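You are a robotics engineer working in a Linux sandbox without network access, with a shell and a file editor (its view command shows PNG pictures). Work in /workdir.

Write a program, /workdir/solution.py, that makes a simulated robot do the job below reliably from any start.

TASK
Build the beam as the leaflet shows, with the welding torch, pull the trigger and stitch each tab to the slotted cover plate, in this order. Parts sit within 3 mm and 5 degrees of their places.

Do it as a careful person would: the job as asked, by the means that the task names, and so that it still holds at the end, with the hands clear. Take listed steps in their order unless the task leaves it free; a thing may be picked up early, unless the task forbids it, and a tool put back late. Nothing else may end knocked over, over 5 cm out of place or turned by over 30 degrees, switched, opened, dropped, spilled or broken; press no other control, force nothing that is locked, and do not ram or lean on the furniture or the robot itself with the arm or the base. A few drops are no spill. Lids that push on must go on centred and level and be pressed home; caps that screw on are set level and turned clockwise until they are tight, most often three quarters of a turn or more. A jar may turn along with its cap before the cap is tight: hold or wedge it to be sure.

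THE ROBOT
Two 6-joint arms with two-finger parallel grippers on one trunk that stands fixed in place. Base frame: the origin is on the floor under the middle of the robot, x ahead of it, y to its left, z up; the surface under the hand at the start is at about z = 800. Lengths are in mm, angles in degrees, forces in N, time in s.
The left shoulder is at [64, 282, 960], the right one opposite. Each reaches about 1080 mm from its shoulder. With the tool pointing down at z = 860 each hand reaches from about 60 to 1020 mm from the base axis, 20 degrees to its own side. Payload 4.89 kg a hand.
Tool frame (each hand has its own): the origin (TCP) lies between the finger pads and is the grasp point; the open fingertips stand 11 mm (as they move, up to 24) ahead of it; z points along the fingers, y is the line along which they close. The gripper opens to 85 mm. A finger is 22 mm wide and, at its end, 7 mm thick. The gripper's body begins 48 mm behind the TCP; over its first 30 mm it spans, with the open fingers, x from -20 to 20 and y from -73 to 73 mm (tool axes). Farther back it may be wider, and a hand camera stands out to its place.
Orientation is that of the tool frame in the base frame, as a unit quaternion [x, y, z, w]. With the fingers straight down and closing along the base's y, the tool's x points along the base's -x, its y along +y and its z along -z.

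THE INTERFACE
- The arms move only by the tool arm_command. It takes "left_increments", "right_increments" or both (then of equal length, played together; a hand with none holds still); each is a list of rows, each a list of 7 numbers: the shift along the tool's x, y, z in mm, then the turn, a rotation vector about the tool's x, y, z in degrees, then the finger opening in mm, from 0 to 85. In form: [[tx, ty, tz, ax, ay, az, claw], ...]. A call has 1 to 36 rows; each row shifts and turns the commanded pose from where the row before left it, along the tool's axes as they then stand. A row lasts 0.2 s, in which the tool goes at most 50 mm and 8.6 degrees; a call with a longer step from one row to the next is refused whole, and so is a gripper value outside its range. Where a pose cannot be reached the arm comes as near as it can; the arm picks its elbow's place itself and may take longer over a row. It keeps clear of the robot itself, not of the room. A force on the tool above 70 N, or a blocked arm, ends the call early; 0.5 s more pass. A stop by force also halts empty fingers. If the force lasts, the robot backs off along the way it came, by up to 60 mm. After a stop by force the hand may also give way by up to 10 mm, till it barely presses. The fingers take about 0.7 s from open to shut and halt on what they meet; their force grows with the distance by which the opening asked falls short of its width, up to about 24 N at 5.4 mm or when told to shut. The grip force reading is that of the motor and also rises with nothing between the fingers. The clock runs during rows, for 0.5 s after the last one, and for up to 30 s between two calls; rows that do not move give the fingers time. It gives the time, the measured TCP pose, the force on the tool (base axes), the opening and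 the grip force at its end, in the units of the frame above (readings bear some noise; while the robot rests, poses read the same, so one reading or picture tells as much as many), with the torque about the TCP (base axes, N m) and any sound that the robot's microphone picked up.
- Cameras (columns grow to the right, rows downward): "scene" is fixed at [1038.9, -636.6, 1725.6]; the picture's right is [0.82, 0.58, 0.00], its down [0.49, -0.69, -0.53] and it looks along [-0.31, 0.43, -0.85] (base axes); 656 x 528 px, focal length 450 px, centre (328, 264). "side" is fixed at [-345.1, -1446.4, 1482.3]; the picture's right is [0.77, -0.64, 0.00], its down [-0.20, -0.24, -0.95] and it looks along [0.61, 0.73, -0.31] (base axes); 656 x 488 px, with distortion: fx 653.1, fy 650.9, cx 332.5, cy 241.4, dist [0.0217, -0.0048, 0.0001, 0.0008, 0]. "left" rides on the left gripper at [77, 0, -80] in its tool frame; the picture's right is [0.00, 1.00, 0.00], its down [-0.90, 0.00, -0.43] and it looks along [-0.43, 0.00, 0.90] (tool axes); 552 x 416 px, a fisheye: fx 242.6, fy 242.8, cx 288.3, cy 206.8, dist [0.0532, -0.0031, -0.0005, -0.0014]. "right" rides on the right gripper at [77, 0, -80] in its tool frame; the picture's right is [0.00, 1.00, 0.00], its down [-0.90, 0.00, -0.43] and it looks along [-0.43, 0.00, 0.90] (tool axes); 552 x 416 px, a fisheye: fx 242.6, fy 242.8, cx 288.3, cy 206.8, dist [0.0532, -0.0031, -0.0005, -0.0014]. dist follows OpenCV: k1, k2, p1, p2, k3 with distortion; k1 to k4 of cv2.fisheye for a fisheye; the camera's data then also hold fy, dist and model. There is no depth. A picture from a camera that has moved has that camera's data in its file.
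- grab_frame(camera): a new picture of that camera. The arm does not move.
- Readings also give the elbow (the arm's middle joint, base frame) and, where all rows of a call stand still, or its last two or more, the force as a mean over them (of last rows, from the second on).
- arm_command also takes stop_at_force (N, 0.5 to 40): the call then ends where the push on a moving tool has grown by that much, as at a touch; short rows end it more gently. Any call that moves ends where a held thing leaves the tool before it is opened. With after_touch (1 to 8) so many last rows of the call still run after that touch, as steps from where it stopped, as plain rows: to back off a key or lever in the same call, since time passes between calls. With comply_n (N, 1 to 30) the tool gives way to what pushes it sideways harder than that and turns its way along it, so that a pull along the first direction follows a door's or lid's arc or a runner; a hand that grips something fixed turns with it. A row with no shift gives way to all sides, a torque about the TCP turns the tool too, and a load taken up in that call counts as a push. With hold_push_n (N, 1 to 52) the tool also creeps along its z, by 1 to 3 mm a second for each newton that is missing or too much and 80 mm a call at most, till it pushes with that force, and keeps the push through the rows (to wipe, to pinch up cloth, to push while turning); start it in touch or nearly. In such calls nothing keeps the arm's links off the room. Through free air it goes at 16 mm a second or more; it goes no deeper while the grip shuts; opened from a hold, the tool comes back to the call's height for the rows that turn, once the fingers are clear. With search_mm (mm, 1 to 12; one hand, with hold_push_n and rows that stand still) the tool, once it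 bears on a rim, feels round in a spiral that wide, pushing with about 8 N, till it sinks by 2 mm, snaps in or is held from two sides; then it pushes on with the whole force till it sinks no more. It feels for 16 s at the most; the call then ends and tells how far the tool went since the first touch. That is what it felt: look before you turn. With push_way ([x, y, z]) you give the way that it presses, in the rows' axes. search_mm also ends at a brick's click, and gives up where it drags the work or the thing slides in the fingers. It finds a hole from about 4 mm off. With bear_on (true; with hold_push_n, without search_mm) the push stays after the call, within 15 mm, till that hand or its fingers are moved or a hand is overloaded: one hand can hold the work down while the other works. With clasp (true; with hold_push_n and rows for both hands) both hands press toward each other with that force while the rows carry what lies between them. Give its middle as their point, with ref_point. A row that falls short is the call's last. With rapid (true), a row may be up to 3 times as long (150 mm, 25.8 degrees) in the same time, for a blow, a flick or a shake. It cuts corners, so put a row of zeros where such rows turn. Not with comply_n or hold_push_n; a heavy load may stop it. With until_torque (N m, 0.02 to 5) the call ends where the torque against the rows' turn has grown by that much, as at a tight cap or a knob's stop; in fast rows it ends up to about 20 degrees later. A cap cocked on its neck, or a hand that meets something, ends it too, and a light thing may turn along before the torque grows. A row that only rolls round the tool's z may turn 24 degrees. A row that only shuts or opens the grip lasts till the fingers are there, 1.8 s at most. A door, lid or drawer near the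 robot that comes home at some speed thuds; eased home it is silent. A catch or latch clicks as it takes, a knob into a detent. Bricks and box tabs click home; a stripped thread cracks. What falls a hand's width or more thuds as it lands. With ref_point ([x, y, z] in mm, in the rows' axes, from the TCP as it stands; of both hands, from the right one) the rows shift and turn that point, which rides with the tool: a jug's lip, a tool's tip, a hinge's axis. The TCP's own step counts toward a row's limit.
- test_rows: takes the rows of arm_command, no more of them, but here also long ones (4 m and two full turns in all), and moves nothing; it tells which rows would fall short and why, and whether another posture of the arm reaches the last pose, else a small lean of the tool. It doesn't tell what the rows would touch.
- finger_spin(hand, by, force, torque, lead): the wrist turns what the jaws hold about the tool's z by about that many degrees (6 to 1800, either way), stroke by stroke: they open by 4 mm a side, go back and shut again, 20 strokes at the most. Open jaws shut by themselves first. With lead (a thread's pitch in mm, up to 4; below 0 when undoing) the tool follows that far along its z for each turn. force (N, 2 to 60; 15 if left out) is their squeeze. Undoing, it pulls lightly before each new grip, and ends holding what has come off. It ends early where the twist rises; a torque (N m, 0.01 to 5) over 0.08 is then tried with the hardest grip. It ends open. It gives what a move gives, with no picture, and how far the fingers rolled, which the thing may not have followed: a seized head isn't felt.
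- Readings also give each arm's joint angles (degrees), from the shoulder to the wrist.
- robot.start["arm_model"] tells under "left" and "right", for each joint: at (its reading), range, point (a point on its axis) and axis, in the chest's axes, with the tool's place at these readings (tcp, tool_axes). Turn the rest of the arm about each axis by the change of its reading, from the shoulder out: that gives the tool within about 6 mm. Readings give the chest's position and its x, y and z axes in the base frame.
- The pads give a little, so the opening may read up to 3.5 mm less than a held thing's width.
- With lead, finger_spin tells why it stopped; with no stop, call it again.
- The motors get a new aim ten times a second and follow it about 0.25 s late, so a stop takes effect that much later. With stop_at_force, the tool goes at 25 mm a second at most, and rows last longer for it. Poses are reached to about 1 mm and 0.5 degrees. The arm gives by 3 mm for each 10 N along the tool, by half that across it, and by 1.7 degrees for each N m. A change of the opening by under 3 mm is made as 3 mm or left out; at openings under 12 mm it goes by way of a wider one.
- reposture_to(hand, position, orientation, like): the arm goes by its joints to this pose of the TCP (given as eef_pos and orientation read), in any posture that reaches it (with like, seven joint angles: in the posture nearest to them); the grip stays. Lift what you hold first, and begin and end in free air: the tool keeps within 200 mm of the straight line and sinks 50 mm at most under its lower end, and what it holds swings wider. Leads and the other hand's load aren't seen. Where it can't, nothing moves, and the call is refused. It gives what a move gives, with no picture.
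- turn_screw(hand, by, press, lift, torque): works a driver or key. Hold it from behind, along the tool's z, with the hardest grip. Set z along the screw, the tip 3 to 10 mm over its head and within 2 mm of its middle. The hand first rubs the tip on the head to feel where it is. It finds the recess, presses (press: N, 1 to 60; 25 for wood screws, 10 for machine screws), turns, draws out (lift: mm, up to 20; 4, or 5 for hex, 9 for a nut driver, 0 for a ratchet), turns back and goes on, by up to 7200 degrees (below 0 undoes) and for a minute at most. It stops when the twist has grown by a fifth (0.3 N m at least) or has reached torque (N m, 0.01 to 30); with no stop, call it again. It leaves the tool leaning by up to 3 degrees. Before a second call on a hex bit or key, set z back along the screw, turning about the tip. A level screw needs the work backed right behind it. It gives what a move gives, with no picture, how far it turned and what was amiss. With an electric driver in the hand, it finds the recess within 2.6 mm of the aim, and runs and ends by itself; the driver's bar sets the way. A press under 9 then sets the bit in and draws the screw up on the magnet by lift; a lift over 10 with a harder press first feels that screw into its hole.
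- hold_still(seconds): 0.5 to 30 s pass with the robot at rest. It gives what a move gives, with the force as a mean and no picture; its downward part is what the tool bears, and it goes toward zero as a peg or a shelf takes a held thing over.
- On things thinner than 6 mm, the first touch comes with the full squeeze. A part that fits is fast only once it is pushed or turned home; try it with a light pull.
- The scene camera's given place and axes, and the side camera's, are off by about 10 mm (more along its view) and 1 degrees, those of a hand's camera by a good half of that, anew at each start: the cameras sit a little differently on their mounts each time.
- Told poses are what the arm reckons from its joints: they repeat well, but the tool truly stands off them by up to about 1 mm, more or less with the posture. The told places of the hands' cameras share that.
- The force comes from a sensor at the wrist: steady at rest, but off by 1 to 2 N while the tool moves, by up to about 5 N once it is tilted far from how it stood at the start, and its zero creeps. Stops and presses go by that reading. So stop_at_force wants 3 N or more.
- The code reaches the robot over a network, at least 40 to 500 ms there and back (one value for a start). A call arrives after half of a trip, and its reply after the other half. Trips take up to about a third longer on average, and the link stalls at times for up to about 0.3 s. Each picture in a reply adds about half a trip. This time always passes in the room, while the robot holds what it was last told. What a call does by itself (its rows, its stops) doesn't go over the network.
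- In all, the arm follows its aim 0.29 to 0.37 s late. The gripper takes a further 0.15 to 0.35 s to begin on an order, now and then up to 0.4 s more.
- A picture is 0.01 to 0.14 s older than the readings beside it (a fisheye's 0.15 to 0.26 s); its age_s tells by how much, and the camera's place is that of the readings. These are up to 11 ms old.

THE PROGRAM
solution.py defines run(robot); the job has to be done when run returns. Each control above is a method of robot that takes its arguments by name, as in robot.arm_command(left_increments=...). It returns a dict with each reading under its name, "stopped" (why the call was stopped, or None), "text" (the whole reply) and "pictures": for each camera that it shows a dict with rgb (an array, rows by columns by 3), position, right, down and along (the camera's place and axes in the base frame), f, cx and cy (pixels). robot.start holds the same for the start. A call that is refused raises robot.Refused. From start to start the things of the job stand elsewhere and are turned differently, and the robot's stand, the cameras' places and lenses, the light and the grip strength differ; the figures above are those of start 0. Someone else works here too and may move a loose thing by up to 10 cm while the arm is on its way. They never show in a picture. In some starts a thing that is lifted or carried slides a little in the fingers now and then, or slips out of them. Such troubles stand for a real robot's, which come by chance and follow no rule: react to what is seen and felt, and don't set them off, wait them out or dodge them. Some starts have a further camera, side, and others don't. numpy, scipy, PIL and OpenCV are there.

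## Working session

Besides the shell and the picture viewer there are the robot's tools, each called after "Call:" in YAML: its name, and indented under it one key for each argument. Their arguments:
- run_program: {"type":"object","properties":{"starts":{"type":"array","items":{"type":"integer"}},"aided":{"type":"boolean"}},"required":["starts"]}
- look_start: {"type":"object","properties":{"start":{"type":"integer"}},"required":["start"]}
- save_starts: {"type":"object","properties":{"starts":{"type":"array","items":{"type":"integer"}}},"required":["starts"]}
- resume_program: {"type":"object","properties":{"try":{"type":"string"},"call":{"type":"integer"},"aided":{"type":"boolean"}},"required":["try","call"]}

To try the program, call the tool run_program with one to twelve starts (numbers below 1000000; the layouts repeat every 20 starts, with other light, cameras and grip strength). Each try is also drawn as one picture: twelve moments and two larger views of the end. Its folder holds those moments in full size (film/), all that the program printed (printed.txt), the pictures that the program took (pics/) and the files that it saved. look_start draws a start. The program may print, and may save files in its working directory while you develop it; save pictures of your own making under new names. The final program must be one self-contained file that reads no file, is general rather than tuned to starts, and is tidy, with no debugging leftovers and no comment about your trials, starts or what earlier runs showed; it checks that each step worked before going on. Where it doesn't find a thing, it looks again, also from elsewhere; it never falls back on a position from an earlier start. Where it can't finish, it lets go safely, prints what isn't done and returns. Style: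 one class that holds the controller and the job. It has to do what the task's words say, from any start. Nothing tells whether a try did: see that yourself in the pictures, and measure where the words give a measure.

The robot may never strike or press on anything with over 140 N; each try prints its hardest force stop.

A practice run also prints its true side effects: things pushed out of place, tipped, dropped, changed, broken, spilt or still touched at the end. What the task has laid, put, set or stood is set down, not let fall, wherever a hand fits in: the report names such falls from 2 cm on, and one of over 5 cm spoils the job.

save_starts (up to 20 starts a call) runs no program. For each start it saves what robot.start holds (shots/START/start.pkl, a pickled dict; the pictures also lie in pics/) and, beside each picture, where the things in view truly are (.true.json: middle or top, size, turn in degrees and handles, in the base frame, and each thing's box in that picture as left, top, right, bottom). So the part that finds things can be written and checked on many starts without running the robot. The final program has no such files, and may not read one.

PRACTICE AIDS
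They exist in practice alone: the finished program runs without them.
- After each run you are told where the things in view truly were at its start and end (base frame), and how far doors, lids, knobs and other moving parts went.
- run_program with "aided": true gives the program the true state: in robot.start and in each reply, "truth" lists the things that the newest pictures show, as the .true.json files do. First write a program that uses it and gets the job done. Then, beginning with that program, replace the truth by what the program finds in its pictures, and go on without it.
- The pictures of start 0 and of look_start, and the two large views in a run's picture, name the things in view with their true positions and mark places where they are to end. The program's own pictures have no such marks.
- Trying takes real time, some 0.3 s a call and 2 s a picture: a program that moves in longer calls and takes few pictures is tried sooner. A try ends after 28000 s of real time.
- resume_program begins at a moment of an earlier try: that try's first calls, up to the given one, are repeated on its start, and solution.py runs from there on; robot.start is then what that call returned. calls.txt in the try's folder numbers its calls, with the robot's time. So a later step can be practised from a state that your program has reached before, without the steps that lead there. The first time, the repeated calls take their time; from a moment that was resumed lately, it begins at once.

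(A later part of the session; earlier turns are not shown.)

Call:
run_program:
  starts: [136,137,138,139,140,141,142,143,144,145,146,147]

```text
start 136: the program ran to its end; ended at 596 s after 332 calls; force stops 0; side effects: none; picture: runs/108_start136/film.png
truly, at the start (base frame, mm): long notched rail middle [665.0, 347.0, 829.0], turned 0.0 degrees; long notched rail middle [665.0, 307.0, 829.0], turned 0.0 degrees; short cross rib middle [584.0, 237.0, 831.0], turned -90.0 degrees; short cross rib middle [638.0, 237.0, 831.0], turned -90.0 degrees; short cross rib middle [692.0, 237.0, 831.0], turned -90.0 degrees; short cross rib middle [746.0, 237.0, 831.0], turned -90.0 degrees; slotted cover plate middle [665.0, 141.0, 827.0], turned 0.0 degrees; welding torch middle [795.0, -191.0, 814.0], turned -144.0 degrees; welding magnet middle [605.0, 426.0, 808.0], turned 10.0 degrees; trigger mode dial middle [780.0, 545.0, 1068.0], turned to 0.0 degrees (shut 0.0, open 70.0); beam parts board middle [665.0, 235.0, 812.0], turned -90.0 degrees; steel test coupon middle [600.0, -235.0, 803.0], turned -86.0 degrees; beam jig middle [635.0, -35.0, 813.0], turned -90.0 degrees; magnetic earth clamp middle [595.0, 565.0, 831.0], turned -90.0 degrees; steel test coupon middle [724.0, -253.0, 803.0], turned -100.0 degrees; gas test button middle [782.0, 612.0, 985.0], slid to -0.0 (shut 0.0, open 4.0)
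truly, at the end (base frame, mm): long notched rail middle [615.0, -35.0, 832.0], turned -90.0 degrees; long notched rail middle [655.0, -35.0, 832.0], turned -90.0 degrees; short cross rib middle [636.0, -110.0, 834.0], turned 0.0 degrees; short cross rib middle [635.0, -60.0, 834.0], turned 0.0 degrees; short cross rib middle [635.0, -10.0, 834.0], turned 0.0 degrees; short cross rib middle [636.0, 40.0, 834.0], turned 1.0 degrees; slotted cover plate middle [635.0, -35.0, 854.0], turned -90.0 degrees; welding torch middle [792.0, -191.0, 814.0], turned -143.0 degrees; wire brush middle [595.0, -500.0, 820.0], turned 93.0 degrees; welding magnet middle [605.0, 426.0, 808.0], turned 10.0 degrees; magnetic earth clamp middle [595.0, 565.0, 831.0], turned -90.0 degrees; steel test coupon middle [600.0, -235.0, 803.0], turned -86.0 degrees; pliers middle [683.0, -462.0, 808.0], turned -82.0 degrees; beam parts board middle [665.0, 235.0, 812.0], turned -90.0 degrees; trigger mode dial middle [780.0, 545.0, 1068.0], turned to 0.0 degrees (shut 0.0, open 70.0); spare gas nozzle middle [595.0, -700.0, 819.0], turned -90.0 degrees
truly, parts that move: trigger mode dial turns from 0 (shut) to 70 (open) degrees: 0 at the start, 0 to 0 on the way, 0 at the end; gas test button slides from 0 (shut) to 4 (open) mm: -0 at the start, -0 to -0 on the way, -0 at the end; torch trigger slides from 0 (shut) to 4 (open) mm: -0 at the start, -0 to 4.1 on the way, -0 at the end
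The beam is built, each tab is stitched and the torch is back in its place.

start 137: the program ran to its end; ended at 673 s after 344 calls; force stops 0; side effects: none; picture: runs/108_start137/film.png
truly, at the start (base frame, mm): long notched rail middle [615.0, 347.0, 829.0], turned 0.0 degrees; long notched rail middle [615.0, 307.0, 829.0], turned 0.0 degrees; short cross rib middle [534.0, 237.0, 831.0], turned -90.0 degrees; short cross rib middle [588.0, 237.0, 831.0], turned -90.0 degrees; short cross rib middle [642.0, 237.0, 831.0], turned -90.0 degrees; short cross rib middle [696.0, 237.0, 831.0], turned -90.0 degrees; slotted cover plate middle [615.0, 141.0, 827.0], turned 0.0 degrees; welding torch middle [745.0, -191.0, 814.0], turned -144.0 degrees; trigger mode dial middle [730.0, 545.0, 1068.0], turned to 0.0 degrees (shut 0.0, open 70.0); gas test button middle [733.0, 612.0, 985.0], slid to -0.0 (shut 0.0, open 4.0); beam jig middle [585.0, -35.0, 813.0], turned -90.0 degrees; current dial middle [730.0, 665.0, 1068.0], turned to 100.0 degrees (shut 0.0, open 200.0); steel test coupon middle [550.0, -235.0, 803.0], turned -86.0 degrees; welding magnet middle [555.0, 426.0, 808.0], turned 10.0 degrees; beam parts board middle [615.0, 235.0, 812.0], turned -90.0 degrees; gas nozzle middle [720.0, -17.0, 813.0], turned -144.0 degrees
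truly, at the end (base frame, mm): long notched rail middle [565.0, -37.0, 832.0], turned -90.0 degrees; long notched rail middle [605.0, -37.0, 832.0], turned -90.0 degrees; short cross rib middle [585.0, -112.0, 835.0], turned 0.0 degrees; short cross rib middle [585.0, -62.0, 834.0], turned 0.0 degrees; short cross rib middle [585.0, -11.0, 834.0], turned 0.0 degrees; short cross rib middle [585.0, 38.0, 834.0], turned 0.0 degrees; slotted cover plate middle [584.0, -37.0, 855.0], turned -90.0 degrees; welding torch middle [743.0, -191.0, 814.0], turned -144.0 degrees; wire brush middle [545.0, -500.0, 820.0], turned 93.0 degrees; welding magnet middle [555.0, 426.0, 808.0], turned 10.0 degrees; magnetic earth clamp middle [545.0, 565.0, 831.0], turned -90.0 degrees; steel test coupon middle [550.0, -235.0, 803.0], turned -86.0 degrees; pliers middle [632.0, -462.0, 808.0], turned -82.0 degrees; beam parts board middle [615.0, 235.0, 812.0], turned -90.0 degrees; steel test coupon middle [646.0, -255.0, 803.0], turned -71.0 degrees; spare gas nozzle middle [545.0, -700.0, 819.0], turned -90.0 degrees
truly, parts that move: trigger mode dial turns from 0 (shut) to 70 (open) degrees: 0 at the start, 0 to 0 on the way, 0 at the end; gas test button slides from 0 (shut) to 4 (open) mm: -0 at the start, -0 to -0 on the way, -0 at the end; current dial turns from 0 (shut) to 200 (open) degrees: 100 at the start, 100 to 100 on the way, 100 at the end; torch trigger slides from 0 (shut) to 4 (open) mm: -0 at the start, -0 to 4.1 on the way, -0 at the end
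The beam is built, each tab is stitched and the torch is back in its place.

start 138: the program ran to its end; ended at 752 s after 319 calls; force stops 0; side effects: none; picture: runs/108_start138/film.png
truly, at the start (base frame, mm): long notched rail middle [615.0, 247.0, 829.0], turned 0.0 degrees; long notched rail middle [615.0, 207.0, 829.0], turned 0.0 degrees; short cross rib middle [534.0, 137.0, 831.0], turned -90.0 degrees; short cross rib middle [588.0, 137.0, 831.0], turned -90.0 degrees; short cross rib middle [642.0, 137.0, 831.0], turned -90.0 degrees; short cross rib middle [696.0, 137.0, 831.0], turned -90.0 degrees; slotted cover plate middle [615.0, 41.0, 827.0], turned 0.0 degrees; welding torch middle [745.0, -291.0, 814.0], turned -144.0 degrees; beam parts board middle [615.0, 135.0, 812.0], turned -90.0 degrees; welding magnet middle [555.0, 326.0, 808.0], turned 10.0 degrees; trigger mode dial middle [730.0, 445.0, 1068.0], turned to 0.0 degrees (shut 0.0, open 70.0); beam jig middle [585.0, -135.0, 813.0], turned -90.0 degrees; steel test coupon middle [550.0, -335.0, 803.0], turned -86.0 degrees; magnetic earth clamp middle [545.0, 465.0, 831.0], turned -90.0 degrees; steel test coupon middle [652.0, -342.0, 803.0], turned -89.0 degrees; gas nozzle middle [720.0, -117.0, 813.0], turned -144.0 degrees
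truly, at the end (base frame, mm): long notched rail middle [565.0, -135.0, 832.0], turned -90.0 degrees; long notched rail middle [605.0, -135.0, 832.0], turned -90.0 degrees; short cross rib middle [585.0, -210.0, 834.0], turned 0.0 degrees; short cross rib middle [585.0, -160.0, 834.0], turned 0.0 degrees; short cross rib middle [585.0, -110.0, 834.0], turned 0.0 degrees; short cross rib middle [585.0, -60.0, 834.0], turned 0.0 degrees; slotted cover plate middle [585.0, -136.0, 854.0], turned -90.0 degrees; welding torch middle [743.0, -292.0, 814.0], turned -143.0 degrees; magnetic earth clamp middle [545.0, 465.0, 831.0], turned -90.0 degrees; welding magnet middle [555.0, 326.0, 808.0], turned 10.0 degrees; steel test coupon middle [550.0, -335.0, 803.0], turned -86.0 degrees; wire brush middle [545.0, -600.0, 820.0], turned 93.0 degrees; trigger mode dial middle [730.0, 445.0, 1068.0], turned to 0.0 degrees (shut 0.0, open 70.0); steel test coupon middle [652.0, -342.0, 803.0], turned -89.0 degrees; current dial middle [730.0, 565.0, 1068.0], turned to 100.0 degrees (shut 0.0, open 200.0); pliers middle [632.0, -562.0, 808.0], turned -82.0 degrees
truly, parts that move: trigger mode dial turns from 0 (shut) to 70 (open) degrees: 0 at the start, 0 to 0 on the way, 0 at the end; current dial turns from 0 (shut) to 200 (open) degrees: 100 at the start, 100 to 100 on the way, 100 at the end; torch trigger slides from 0 (shut) to 4 (open) mm: -0 at the start, -0 to 4 on the way, -0 at the end; gas test button slides from 0 (shut) to 4 (open) mm: -0 at the start, -0 to -0 on the way, -0 at the end
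The beam is built, each tab is stitched and the torch is back in its place.

start 139: the program ran to its end; ended at 684 s after 345 calls; force stops 0; side effects: none; picture: runs/108_start139/film.png
truly, at the start (base frame, mm): long notched rail middle [615.0, 297.0, 829.0], turned 0.0 degrees; long notched rail middle [615.0, 257.0, 829.0], turned 0.0 degrees; short cross rib middle [534.0, 187.0, 831.0], turned -90.0 degrees; short cross rib middle [588.0, 187.0, 831.0], turned -90.0 degrees; short cross rib middle [642.0, 187.0, 831.0], turned -90.0 degrees; short cross rib middle [696.0, 187.0, 831.0], turned -90.0 degrees; slotted cover plate middle [615.0, 91.0, 827.0], turned 0.0 degrees; welding torch middle [745.0, -241.0, 814.0], turned -144.0 degrees; trigger mode dial middle [730.0, 495.0, 1068.0], turned to 0.0 degrees (shut 0.0, open 70.0); beam jig middle [585.0, -85.0, 813.0], turned -90.0 degrees; beam parts board middle [615.0, 185.0, 812.0], turned -90.0 degrees; gas nozzle middle [720.0, -67.0, 813.0], turned -144.0 degrees; welding magnet middle [555.0, 376.0, 808.0], turned 10.0 degrees; steel test coupon middle [550.0, -285.0, 803.0], turned -86.0 degrees; steel test coupon middle [696.0, -307.0, 803.0], turned -82.0 degrees; gas test button middle [733.0, 562.0, 985.0], slid to -0.0 (shut 0.0, open 4.0)
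truly, at the end (base frame, mm): long notched rail middle [565.0, -86.0, 832.0], turned -90.0 degrees; long notched rail middle [605.0, -86.0, 832.0], turned -90.0 degrees; short cross rib middle [585.0, -160.0, 834.0], turned 0.0 degrees; short cross rib middle [585.0, -111.0, 834.0], turned 0.0 degrees; short cross rib middle [586.0, -61.0, 834.0], turned 0.0 degrees; short cross rib middle [585.0, -11.0, 834.0], turned 0.0 degrees; slotted cover plate middle [585.0, -85.0, 854.0], turned -90.0 degrees; welding torch middle [742.0, -241.0, 814.0], turned -143.0 degrees; welding magnet middle [555.0, 376.0, 808.0], turned 10.0 degrees; magnetic earth clamp middle [545.0, 515.0, 831.0], turned -90.0 degrees; wire brush middle [545.0, -550.0, 820.0], turned 93.0 degrees; steel test coupon middle [550.0, -285.0, 803.0], turned -86.0 degrees; pliers middle [632.0, -512.0, 808.0], turned -82.0 degrees; beam parts board middle [615.0, 185.0, 812.0], turned -90.0 degrees; steel test coupon middle [696.0, -307.0, 803.0], turned -82.0 degrees; torch trigger middle [759.0, -317.0, 815.0], slid to -0.0 (shut 0.0, open 4.0)
truly, parts that move: trigger mode dial turns from 0 (shut) to 70 (open) degrees: 0 at the start, 0 to 0 on the way, 0 at the end; gas test button slides from 0 (shut) to 4 (open) mm: -0 at the start, -0 to -0 on the way, -0 at the end; torch trigger slides from 0 (shut) to 4 (open) mm: -0 at the start, -0 to 4.1 on the way, -0 at the end; current dial turns from 0 (shut) to 200 (open) degrees: 100 at the start, 100 to 100 on the way, 100 at the end
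The beam is built, each tab is stitched and the torch is back in its place.

start 140: the program ran to its end; ended at 614 s after 318 calls; force stops 0; side effects: none; picture: runs/108_start140/film.png
truly, at the start (base frame, mm): long notched rail middle [665.0, 197.0, 829.0], turned 0.0 degrees; long notched rail middle [665.0, 157.0, 829.0], turned 0.0 degrees; short cross rib middle [584.0, 87.0, 831.0], turned -90.0 degrees; short cross rib middle [638.0, 87.0, 831.0], turned -90.0 degrees; short cross rib middle [692.0, 87.0, 831.0], turned -90.0 degrees; short cross rib middle [746.0, 87.0, 831.0], turned -90.0 degrees; slotted cover plate middle [665.0, -9.0, 827.0], turned 0.0 degrees; welding torch middle [795.0, -341.0, 814.0], turned -144.0 degrees; trigger mode dial middle [780.0, 395.0, 1068.0], turned to 0.0 degrees (shut 0.0, open 70.0); steel test coupon middle [682.0, -393.0, 803.0], turned -94.0 degrees; gas test button middle [782.0, 462.0, 985.0], slid to -0.0 (shut 0.0, open 4.0); welding magnet middle [605.0, 276.0, 808.0], turned 10.0 degrees; steel test coupon middle [600.0, -385.0, 803.0], turned -86.0 degrees; torch trigger middle [811.0, -418.0, 815.0], slid to -0.0 (shut 0.0, open 4.0); current dial middle [780.0, 515.0, 1068.0], turned to 100.0 degrees (shut 0.0, open 200.0); magnetic earth clamp middle [595.0, 415.0, 831.0], turned -90.0 degrees
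truly, at the end (base frame, mm): long notched rail middle [615.0, -185.0, 832.0], turned -90.0 degrees; long notched rail middle [655.0, -186.0, 832.0], turned -90.0 degrees; short cross rib middle [635.0, -261.0, 834.0], turned 0.0 degrees; short cross rib middle [635.0, -211.0, 834.0], turned 0.0 degrees; short cross rib middle [636.0, -161.0, 834.0], turned 0.0 degrees; short cross rib middle [636.0, -111.0, 834.0], turned 0.0 degrees; slotted cover plate middle [635.0, -186.0, 854.0], turned -90.0 degrees; welding torch middle [792.0, -341.0, 814.0], turned -143.0 degrees; magnetic earth clamp middle [595.0, 415.0, 831.0], turned -90.0 degrees; steel test coupon middle [600.0, -385.0, 803.0], turned -86.0 degrees; welding magnet middle [605.0, 276.0, 808.0], turned 10.0 degrees; wire brush middle [595.0, -650.0, 820.0], turned 93.0 degrees; trigger mode dial middle [780.0, 395.0, 1068.0], turned to 0.0 degrees (shut 0.0, open 70.0); steel test coupon middle [682.0, -393.0, 803.0], turned -94.0 degrees; current dial middle [780.0, 515.0, 1068.0], turned to 100.0 degrees (shut 0.0, open 200.0); beam jig middle [635.0, -185.0, 813.0], turned -90.0 degrees
truly, parts that move: trigger mode dial turns from 0 (shut) to 70 (open) degrees: 0 at the start, 0 to 0 on the way, 0 at the end; gas test button slides from 0 (shut) to 4 (open) mm: -0 at the start, -0 to -0 on the way, -0 at the end; torch trigger slides from 0 (shut) to 4 (open) mm: -0 at the start, -0 to 4.1 on the way, -0 at the end; current dial turns from 0 (shut) to 200 (open) degrees: 100 at the start, 100 to 100 on the way, 100 at the end; welder power switch turns from 0 (shut) to 90 (open) degrees: 90 at the start, 90 to 90 on the way, 90 at the end
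The beam is built, each tab is stitched and the torch is back in its place.

start 141: the program ran to its end; ended at 709 s after 365 calls; force stops 0; side effects: none; picture: runs/108_start141/film.png
truly, at the start (base frame, mm): long notched rail middle [615.0, 297.0, 829.0], turned 0.0 degrees; long notched rail middle [615.0, 257.0, 829.0], turned 0.0 degrees; short cross rib middle [534.0, 187.0, 831.0], turned -90.0 degrees; short cross rib middle [588.0, 187.0, 831.0], turned -90.0 degrees; short cross rib middle [642.0, 187.0, 831.0], turned -90.0 degrees; short cross rib middle [696.0, 187.0, 831.0], turned -90.0 degrees; slotted cover plate middle [615.0, 91.0, 827.0], turned 0.0 degrees; welding torch middle [745.0, -241.0, 814.0], turned -144.0 degrees; trigger mode dial middle [730.0, 495.0, 1068.0], turned to 0.0 degrees (shut 0.0, open 70.0); gas test button middle [733.0, 562.0, 985.0], slid to -0.0 (shut 0.0, open 4.0); beam jig middle [585.0, -85.0, 813.0], turned -90.0 degrees; welding magnet middle [555.0, 376.0, 808.0], turned 10.0 degrees; current dial middle [730.0, 615.0, 1068.0], turned to 100.0 degrees (shut 0.0, open 200.0); beam parts board middle [615.0, 185.0, 812.0], turned -90.0 degrees; steel test coupon middle [550.0, -285.0, 803.0], turned -86.0 degrees; magnetic earth clamp middle [545.0, 515.0, 831.0], turned -90.0 degrees
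truly, at the end (base frame, mm): long notched rail middle [565.0, -88.0, 832.0], turned -90.0 degrees; long notched rail middle [605.0, -87.0, 832.0], turned -90.0 degrees; short cross rib middle [586.0, -162.0, 834.0], turned 0.0 degrees; short cross rib middle [585.0, -112.0, 834.0], turned 0.0 degrees; short cross rib middle [586.0, -63.0, 834.0], turned 0.0 degrees; short cross rib middle [585.0, -12.0, 834.0], turned 0.0 degrees; slotted cover plate middle [585.0, -87.0, 854.0], turned -90.0 degrees; welding torch middle [744.0, -240.0, 814.0], turned -144.0 degrees; welding magnet middle [555.0, 376.0, 808.0], turned 10.0 degrees; magnetic earth clamp middle [545.0, 515.0, 831.0], turned -90.0 degrees; wire brush middle [545.0, -550.0, 820.0], turned 93.0 degrees; steel test coupon middle [550.0, -285.0, 803.0], turned -86.0 degrees; pliers middle [632.0, -512.0, 808.0], turned -82.0 degrees; current dial middle [730.0, 615.0, 1068.0], turned to 100.0 degrees (shut 0.0, open 200.0); beam parts board middle [615.0, 185.0, 812.0], turned -90.0 degrees; steel test coupon middle [713.0, -313.0, 803.0], turned -113.0 degrees
truly, parts that move: trigger mode dial turns from 0 (shut) to 70 (open) degrees: 0 at the start, 0 to 0 on the way, 0 at the end; gas test button slides from 0 (shut) to 4 (open) mm: -0 at the start, -0 to -0 on the way, -0 at the end; current dial turns from 0 (shut) to 200 (open) degrees: 100 at the start, 100 to 100 on the way, 100 at the end; torch trigger slides from 0 (shut) to 4 (open) mm: -0 at the start, -0 to 4 on the way, -0 at the end
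The beam is built, each tab is stitched and the torch is back in its place.

start 142: the program ran to its end; ended at 585 s after 314 calls; force stops 0; side effects: none; picture: runs/108_start142/film.png
truly, at the start (base frame, mm): long notched rail middle [601.0, 245.0, 829.0], turned 1.0 degrees; long notched rail middle [602.0, 205.0, 829.0], turned 1.0 degrees; short cross rib middle [522.0, 134.0, 831.0], turned -89.0 degrees; short cross rib middle [576.0, 135.0, 831.0], turned -89.0 degrees; short cross rib middle [630.0, 135.0, 831.0], turned -89.0 degrees; short cross rib middle [684.0, 136.0, 831.0], turned -89.0 degrees; slotted cover plate middle [604.0, 39.0, 827.0], turned 1.0 degrees; welding torch middle [745.0, -291.0, 814.0], turned -144.0 degrees; trigger mode dial middle [730.0, 445.0, 1068.0], turned to 0.0 degrees (shut 0.0, open 70.0); beam parts board middle [603.0, 133.0, 812.0], turned -89.0 degrees; gas test button middle [733.0, 512.0, 985.0], slid to -0.0 (shut 0.0, open 4.0); welding magnet middle [555.0, 326.0, 808.0], turned 10.0 degrees; leaflet middle [865.0, 110.0, 933.0], turned -90.0 degrees; beam jig middle [585.0, -135.0, 813.0], turned -90.0 degrees; current dial middle [730.0, 565.0, 1068.0], turned to 100.0 degrees (shut 0.0, open 200.0); magnetic earth clamp middle [545.0, 465.0, 831.0], turned -90.0 degrees
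truly, at the end (base frame, mm): long notched rail middle [565.0, -135.0, 832.0], turned -90.0 degrees; long notched rail middle [605.0, -135.0, 832.0], turned -90.0 degrees; short cross rib middle [585.0, -210.0, 834.0], turned 0.0 degrees; short cross rib middle [585.0, -160.0, 834.0], turned 0.0 degrees; short cross rib middle [585.0, -110.0, 834.0], turned 0.0 degrees; short cross rib middle [585.0, -61.0, 834.0], turned 0.0 degrees; slotted cover plate middle [585.0, -135.0, 854.0], turned -90.0 degrees; welding torch middle [744.0, -289.0, 814.0], turned -144.0 degrees; magnetic earth clamp middle [545.0, 465.0, 831.0], turned -90.0 degrees; welding magnet middle [555.0, 326.0, 808.0], turned 10.0 degrees; steel test coupon middle [550.0, -335.0, 803.0], turned -86.0 degrees; wire brush middle [545.0, -600.0, 820.0], turned 93.0 degrees; trigger mode dial middle [730.0, 445.0, 1068.0], turned to 0.0 degrees (shut 0.0, open 70.0); current dial middle [730.0, 565.0, 1068.0], turned to 100.0 degrees (shut 0.0, open 200.0); pliers middle [632.0, -562.0, 808.0], turned -82.0 degrees; welder power switch middle [730.0, 580.0, 985.0], turned to 90.0 degrees (shut 0.0, open 90.0)
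truly, parts that move: trigger mode dial turns from 0 (shut) to 70 (open) degrees: 0 at the start, 0 to 0 on the way, 0 at the end; gas test button slides from 0 (shut) to 4 (open) mm: -0 at the start, -0 to -0 on the way, -0 at the end; current dial turns from 0 (shut) to 200 (open) degrees: 100 at the start, 100 to 100 on the way, 100 at the end; torch trigger slides from 0 (shut) to 4 (open) mm: -0 at the start, -0 to 4.1 on the way, -0 at the end; welder power switch turns from 0 (shut) to 90 (open) degrees: 90 at the start, 90 to 90 on the way, 90 at the end
The beam is built, each tab is stitched and the torch is back in its place.

start 143: the program ran to its end; ended at 638 s after 313 calls; force stops 0; side effects: none; picture: runs/108_start143/film.png
truly, at the start (base frame, mm): long notched rail middle [615.0, 247.0, 829.0], turned 0.0 degrees; long notched rail middle [615.0, 207.0, 829.0], turned 0.0 degrees; short cross rib middle [534.0, 137.0, 831.0], turned -90.0 degrees; short cross rib middle [588.0, 137.0, 831.0], turned -90.0 degrees; short cross rib middle [642.0, 137.0, 831.0], turned -90.0 degrees; short cross rib middle [696.0, 137.0, 831.0], turned -90.0 degrees; slotted cover plate middle [615.0, 41.0, 827.0], turned 0.0 degrees; welding torch middle [745.0, -291.0, 814.0], turned -144.0 degrees; beam jig middle [585.0, -135.0, 813.0], turned -90.0 degrees; trigger mode dial middle [730.0, 445.0, 1068.0], turned to 0.0 degrees (shut 0.0, open 70.0); steel test coupon middle [550.0, -335.0, 803.0], turned -86.0 degrees; welding magnet middle [555.0, 326.0, 808.0], turned 10.0 degrees; beam parts board middle [615.0, 135.0, 812.0], turned -90.0 degrees; gas nozzle middle [720.0, -117.0, 813.0], turned -144.0 degrees; steel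 test coupon middle [693.0, -368.0, 803.0], turned -99.0 degrees; magnetic earth clamp middle [545.0, 465.0, 831.0], turned -90.0 degrees
truly, at the end (base frame, mm): long notched rail middle [565.0, -136.0, 832.0], turned -90.0 degrees; long notched rail middle [605.0, -136.0, 832.0], turned -90.0 degrees; short cross rib middle [586.0, -210.0, 834.0], turned 0.0 degrees; short cross rib middle [586.0, -160.0, 834.0], turned 0.0 degrees; short cross rib middle [585.0, -110.0, 835.0], turned 0.0 degrees; short cross rib middle [585.0, -61.0, 835.0], turned 0.0 degrees; slotted cover plate middle [585.0, -135.0, 855.0], turned -90.0 degrees; welding torch middle [743.0, -291.0, 814.0], turned -144.0 degrees; magnetic earth clamp middle [545.0, 465.0, 831.0], turned -90.0 degrees; welding magnet middle [555.0, 326.0, 808.0], turned 10.0 degrees; steel test coupon middle [550.0, -335.0, 803.0], turned -86.0 degrees; wire brush middle [545.0, -600.0, 820.0], turned 93.0 degrees; trigger mode dial middle [730.0, 445.0, 1068.0], turned to 0.0 degrees (shut 0.0, open 70.0); current dial middle [730.0, 565.0, 1068.0], turned to 100.0 degrees (shut 0.0, open 200.0); pliers middle [632.0, -562.0, 808.0], turned -82.0 degrees; steel test coupon middle [693.0, -368.0, 803.0], turned -99.0 degrees
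truly, parts that move: trigger mode dial turns from 0 (shut) to 70 (open) degrees: 0 at the start, 0 to 0 on the way, 0 at the end; gas test button slides from 0 (shut) to 4 (open) mm: -0 at the start, -0 to -0 on the way, -0 at the end; current dial turns from 0 (shut) to 200 (open) degrees: 100 at the start, 100 to 100 on the way, 100 at the end; torch trigger slides from 0 (shut) to 4 (open) mm: -0 at the start, -0 to 4 on the way, -0 at the end
The beam is built, each tab is stitched and the torch is back in its place.

start 144: the program ran to its end; ended at 630 s after 313 calls; force stops 0; side effects: none; picture: runs/108_start144/film.png
truly, at the start (base frame, mm): long notched rail middle [715.0, 347.0, 829.0], turned 0.0 degrees; long notched rail middle [715.0, 307.0, 829.0], turned 0.0 degrees; short cross rib middle [634.0, 237.0, 831.0], turned -90.0 degrees; short cross rib middle [688.0, 237.0, 831.0], turned -90.0 degrees; short cross rib middle [742.0, 237.0, 831.0], turned -90.0 degrees; short cross rib middle [796.0, 237.0, 831.0], turned -90.0 degrees; slotted cover plate middle [715.0, 141.0, 827.0], turned 0.0 degrees; welding torch middle [845.0, -191.0, 814.0], turned -144.0 degrees; steel test coupon middle [650.0, -235.0, 803.0], turned -86.0 degrees; welding magnet middle [655.0, 426.0, 808.0], turned 10.0 degrees; beam jig middle [685.0, -35.0, 813.0], turned -90.0 degrees; beam parts board middle [715.0, 235.0, 812.0], turned -90.0 degrees; trigger mode dial middle [830.0, 545.0, 1068.0], turned to 0.0 degrees (shut 0.0, open 70.0); magnetic earth clamp middle [645.0, 565.0, 831.0], turned -90.0 degrees; gas test button middle [833.0, 612.0, 985.0], slid to -0.0 (shut 0.0, open 4.0); steel test coupon middle [800.0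, -244.0, 803.0], turned -88.0 degrees
truly, at the end (base frame, mm): long notched rail middle [665.0, -35.0, 832.0], turned -90.0 degrees; long notched rail middle [705.0, -36.0, 832.0], turned -90.0 degrees; short cross rib middle [685.0, -110.0, 834.0], turned 0.0 degrees; short cross rib middle [685.0, -60.0, 834.0], turned 0.0 degrees; short cross rib middle [684.0, -10.0, 835.0], turned 0.0 degrees; short cross rib middle [685.0, 40.0, 835.0], turned 0.0 degrees; slotted cover plate middle [685.0, -35.0, 855.0], turned -90.0 degrees; welding torch middle [842.0, -191.0, 814.0], turned -143.0 degrees; wire brush middle [645.0, -500.0, 820.0], turned 93.0 degrees; welding magnet middle [655.0, 426.0, 808.0], turned 10.0 degrees; magnetic earth clamp middle [645.0, 565.0, 831.0], turned -90.0 degrees; steel test coupon middle [650.0, -235.0, 803.0], turned -86.0 degrees; pliers middle [732.0, -462.0, 808.0], turned -82.0 degrees; beam parts board middle [715.0, 235.0, 812.0], turned -90.0 degrees
truly, parts that move: trigger mode dial turns from 0 (shut) to 70 (open) degrees: 0 at the start, 0 to 0 on the way, 0 at the end; gas test button slides from 0 (shut) to 4 (open) mm: -0 at the start, -0 to -0 on the way, -0 at the end; torch trigger slides from 0 (shut) to 4 (open) mm: -0 at the start, -0 to 4.1 on the way, -0 at the end
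The beam is built, each tab is stitched and the torch is back in its place.

start 145: the program ran to its end; ended at 702 s after 392 calls; force stops 0; side effects: none; picture: runs/108_start145/film.png
truly, at the start (base frame, mm): long notched rail middle [715.0, 197.0, 829.0], turned 0.0 degrees; long notched rail middle [715.0, 157.0, 829.0], turned 0.0 degrees; short cross rib middle [634.0, 87.0, 831.0], turned -90.0 degrees; short cross rib middle [688.0, 87.0, 831.0], turned -90.0 degrees; short cross rib middle [742.0, 87.0, 831.0], turned -90.0 degrees; short cross rib middle [796.0, 87.0, 831.0], turned -90.0 degrees; slotted cover plate middle [715.0, -9.0, 827.0], turned 0.0 degrees; welding torch middle [845.0, -341.0, 814.0], turned -144.0 degrees; welding magnet middle [655.0, 276.0, 808.0], turned 10.0 degrees; beam parts board middle [715.0, 85.0, 812.0], turned -90.0 degrees; magnetic earth clamp middle [645.0, 415.0, 831.0], turned -90.0 degrees; trigger mode dial middle [830.0, 395.0, 1068.0], turned to 0.0 degrees (shut 0.0, open 70.0); beam jig middle [685.0, -185.0, 813.0], turned -90.0 degrees; steel test coupon middle [650.0, -385.0, 803.0], turned -86.0 degrees; gas test button middle [832.0, 462.0, 985.0], slid to -0.0 (shut 0.0, open 4.0)
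truly, at the end (base frame, mm): long notched rail middle [665.0, -186.0, 832.0], turned -90.0 degrees; long notched rail middle [705.0, -186.0, 832.0], turned -90.0 degrees; short cross rib middle [686.0, -260.0, 834.0], turned 0.0 degrees; short cross rib middle [686.0, -210.0, 835.0], turned 0.0 degrees; short cross rib middle [686.0, -160.0, 835.0], turned 0.0 degrees; short cross rib middle [686.0, -111.0, 835.0], turned 0.0 degrees; slotted cover plate middle [686.0, -184.0, 855.0], turned -90.0 degrees; welding torch middle [842.0, -342.0, 814.0], turned -144.0 degrees; magnetic earth clamp middle [645.0, 415.0, 831.0], turned -90.0 degrees; steel test coupon middle [650.0, -385.0, 803.0], turned -86.0 degrees; welding magnet middle [655.0, 276.0, 808.0], turned 10.0 degrees; wire brush middle [645.0, -650.0, 820.0], turned 93.0 degrees; beam jig middle [685.0, -185.0, 813.0], turned -90.0 degrees
truly, parts that move: trigger mode dial turns from 0 (shut) to 70 (open) degrees: 0 at the start, 0 to 0 on the way, 0 at the end; gas test button slides from 0 (shut) to 4 (open) mm: -0 at the start, -0 to -0 on the way, -0 at the end; torch trigger slides from 0 (shut) to 4 (open) mm: -0 at the start, -0 to 4 on the way, -0 at the end; current dial turns from 0 (shut) to 200 (open) degrees: 100 at the start, 100 to 100 on the way, 100 at the end
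The beam is built, each tab is stitched and the torch is back in its place.

start 146: the program ran to its end; ended at 670 s after 314 calls; force stops 0; side effects: none; picture: runs/108_start146/film.png
truly, at the start (base frame, mm): long notched rail middle [615.0, 347.0, 829.0], turned 0.0 degrees; long notched rail middle [615.0, 307.0, 829.0], turned 0.0 degrees; short cross rib middle [534.0, 237.0, 831.0], turned -90.0 degrees; short cross rib middle [588.0, 237.0, 831.0], turned -90.0 degrees; short cross rib middle [642.0, 237.0, 831.0], turned -90.0 degrees; short cross rib middle [696.0, 237.0, 831.0], turned -90.0 degrees; slotted cover plate middle [615.0, 141.0, 827.0], turned 0.0 degrees; welding torch middle [745.0, -191.0, 814.0], turned -144.0 degrees; beam jig middle [585.0, -35.0, 813.0], turned -90.0 degrees; beam parts board middle [615.0, 235.0, 812.0], turned -90.0 degrees; welding magnet middle [555.0, 426.0, 808.0], turned 10.0 degrees; gas nozzle middle [720.0, -17.0, 813.0], turned -144.0 degrees; steel test coupon middle [550.0, -235.0, 803.0], turned -86.0 degrees; steel test coupon middle [658.0, -241.0, 803.0], turned -109.0 degrees; magnetic earth clamp middle [545.0, 565.0, 831.0], turned -90.0 degrees; trigger mode dial middle [730.0, 545.0, 1068.0], turned to 0.0 degrees (shut 0.0, open 70.0)
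truly, at the end (base frame, mm): long notched rail middle [565.0, -36.0, 832.0], turned -90.0 degrees; long notched rail middle [605.0, -35.0, 832.0], turned -90.0 degrees; short cross rib middle [586.0, -110.0, 835.0], turned 0.0 degrees; short cross rib middle [586.0, -60.0, 834.0], turned 0.0 degrees; short cross rib middle [585.0, -11.0, 835.0], turned 0.0 degrees; short cross rib middle [585.0, 40.0, 835.0], turned 0.0 degrees; slotted cover plate middle [585.0, -35.0, 855.0], turned -90.0 degrees; welding torch middle [744.0, -191.0, 814.0], turned -143.0 degrees; wire brush middle [545.0, -500.0, 820.0], turned 93.0 degrees; welding magnet middle [555.0, 426.0, 808.0], turned 10.0 degrees; magnetic earth clamp middle [545.0, 565.0, 831.0], turned -90.0 degrees; steel test coupon middle [550.0, -235.0, 803.0], turned -86.0 degrees; pliers middle [632.0, -462.0, 808.0], turned -82.0 degrees; trigger mode dial middle [730.0, 545.0, 1068.0], turned to 0.0 degrees (shut 0.0, open 70.0); beam parts board middle [615.0, 235.0, 812.0], turned -90.0 degrees; steel test coupon middle [658.0, -241.0, 803.0], turned -109.0 degrees
truly, parts that move: trigger mode dial turns from 0 (shut) to 70 (open) degrees: 0 at the start, 0 to 0 on the way, 0 at the end; torch trigger slides from 0 (shut) to 4 (open) mm: -0 at the start, -0 to 4.1 on the way, -0 at the end; gas test button slides from 0 (shut) to 4 (open) mm: -0 at the start, -0 to -0 on the way, -0 at the end
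The beam is built, each tab is stitched and the torch is back in its place.

start 147: the program ran to its end; ended at 729 s after 365 calls; force stops 0; side effects: none; picture: runs/108_start147/film.png
truly, at the start (base frame, mm): long notched rail middle [665.0, 247.0, 829.0], turned 0.0 degrees; long notched rail middle [665.0, 207.0, 829.0], turned 0.0 degrees; short cross rib middle [584.0, 137.0, 831.0], turned -90.0 degrees; short cross rib middle [638.0, 137.0, 831.0], turned -90.0 degrees; short cross rib middle [692.0, 137.0, 831.0], turned -90.0 degrees; short cross rib middle [746.0, 137.0, 831.0], turned -90.0 degrees; slotted cover plate middle [665.0, 41.0, 827.0], turned 0.0 degrees; welding torch middle [795.0, -291.0, 814.0], turned -144.0 degrees; trigger mode dial middle [780.0, 445.0, 1068.0], turned to 0.0 degrees (shut 0.0, open 70.0); gas test button middle [783.0, 512.0, 985.0], slid to -0.0 (shut 0.0, open 4.0); welding magnet middle [605.0, 326.0, 808.0], turned 10.0 degrees; magnetic earth clamp middle [595.0, 465.0, 831.0], turned -90.0 degrees; welder power switch middle [780.0, 580.0, 985.0], turned to 90.0 degrees (shut 0.0, open 90.0); beam jig middle [635.0, -135.0, 813.0], turned -90.0 degrees; earth plug middle [758.0, 570.0, 875.0], turned -90.0 degrees; beam parts board middle [665.0, 135.0, 812.0], turned -90.0 degrees
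truly, at the end (base frame, mm): long notched rail middle [615.0, -135.0, 832.0], turned -90.0 degrees; long notched rail middle [655.0, -135.0, 832.0], turned -90.0 degrees; short cross rib middle [636.0, -210.0, 834.0], turned 0.0 degrees; short cross rib middle [636.0, -160.0, 834.0], turned 0.0 degrees; short cross rib middle [635.0, -110.0, 834.0], turned 0.0 degrees; short cross rib middle [635.0, -60.0, 834.0], turned 0.0 degrees; slotted cover plate middle [635.0, -136.0, 854.0], turned -90.0 degrees; welding torch middle [792.0, -291.0, 814.0], turned -143.0 degrees; magnetic earth clamp middle [595.0, 465.0, 831.0], turned -90.0 degrees; welding magnet middle [605.0, 326.0, 808.0], turned 10.0 degrees; steel test coupon middle [600.0, -335.0, 803.0], turned -86.0 degrees; wire brush middle [595.0, -600.0, 820.0], turned 93.0 degrees; trigger mode dial middle [780.0, 445.0, 1068.0], turned to 0.0 degrees (shut 0.0, open 70.0); steel test coupon middle [693.0, -356.0, 803.0], turned -102.0 degrees; pliers middle [674.0, -563.0, 808.0], turned -91.0 degrees; current dial middle [780.0, 565.0, 1068.0], turned to 100.0 degrees (shut 0.0, open 200.0)
truly, parts that move: trigger mode dial turns from 0 (shut) to 70 (open) degrees: 0 at the start, 0 to 0 on the way, 0 at the end; gas test button slides from 0 (shut) to 4 (open) mm: -0 at the start, -0 to -0 on the way, -0 at the end; welder power switch turns from 0 (shut) to 90 (open) degrees: 90 at the start, 90 to 90 on the way, 90 at the end; torch trigger slides from 0 (shut) to 4 (open) mm: -0 at the start, -0 to 4.1 on the way, -0 at the end; current dial turns from 0 (shut) to 200 (open) degrees: 100 at the start, 100 to 100 on the way, 100 at the end
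The beam is built, each tab is stitched and the torch is back in its place.
```

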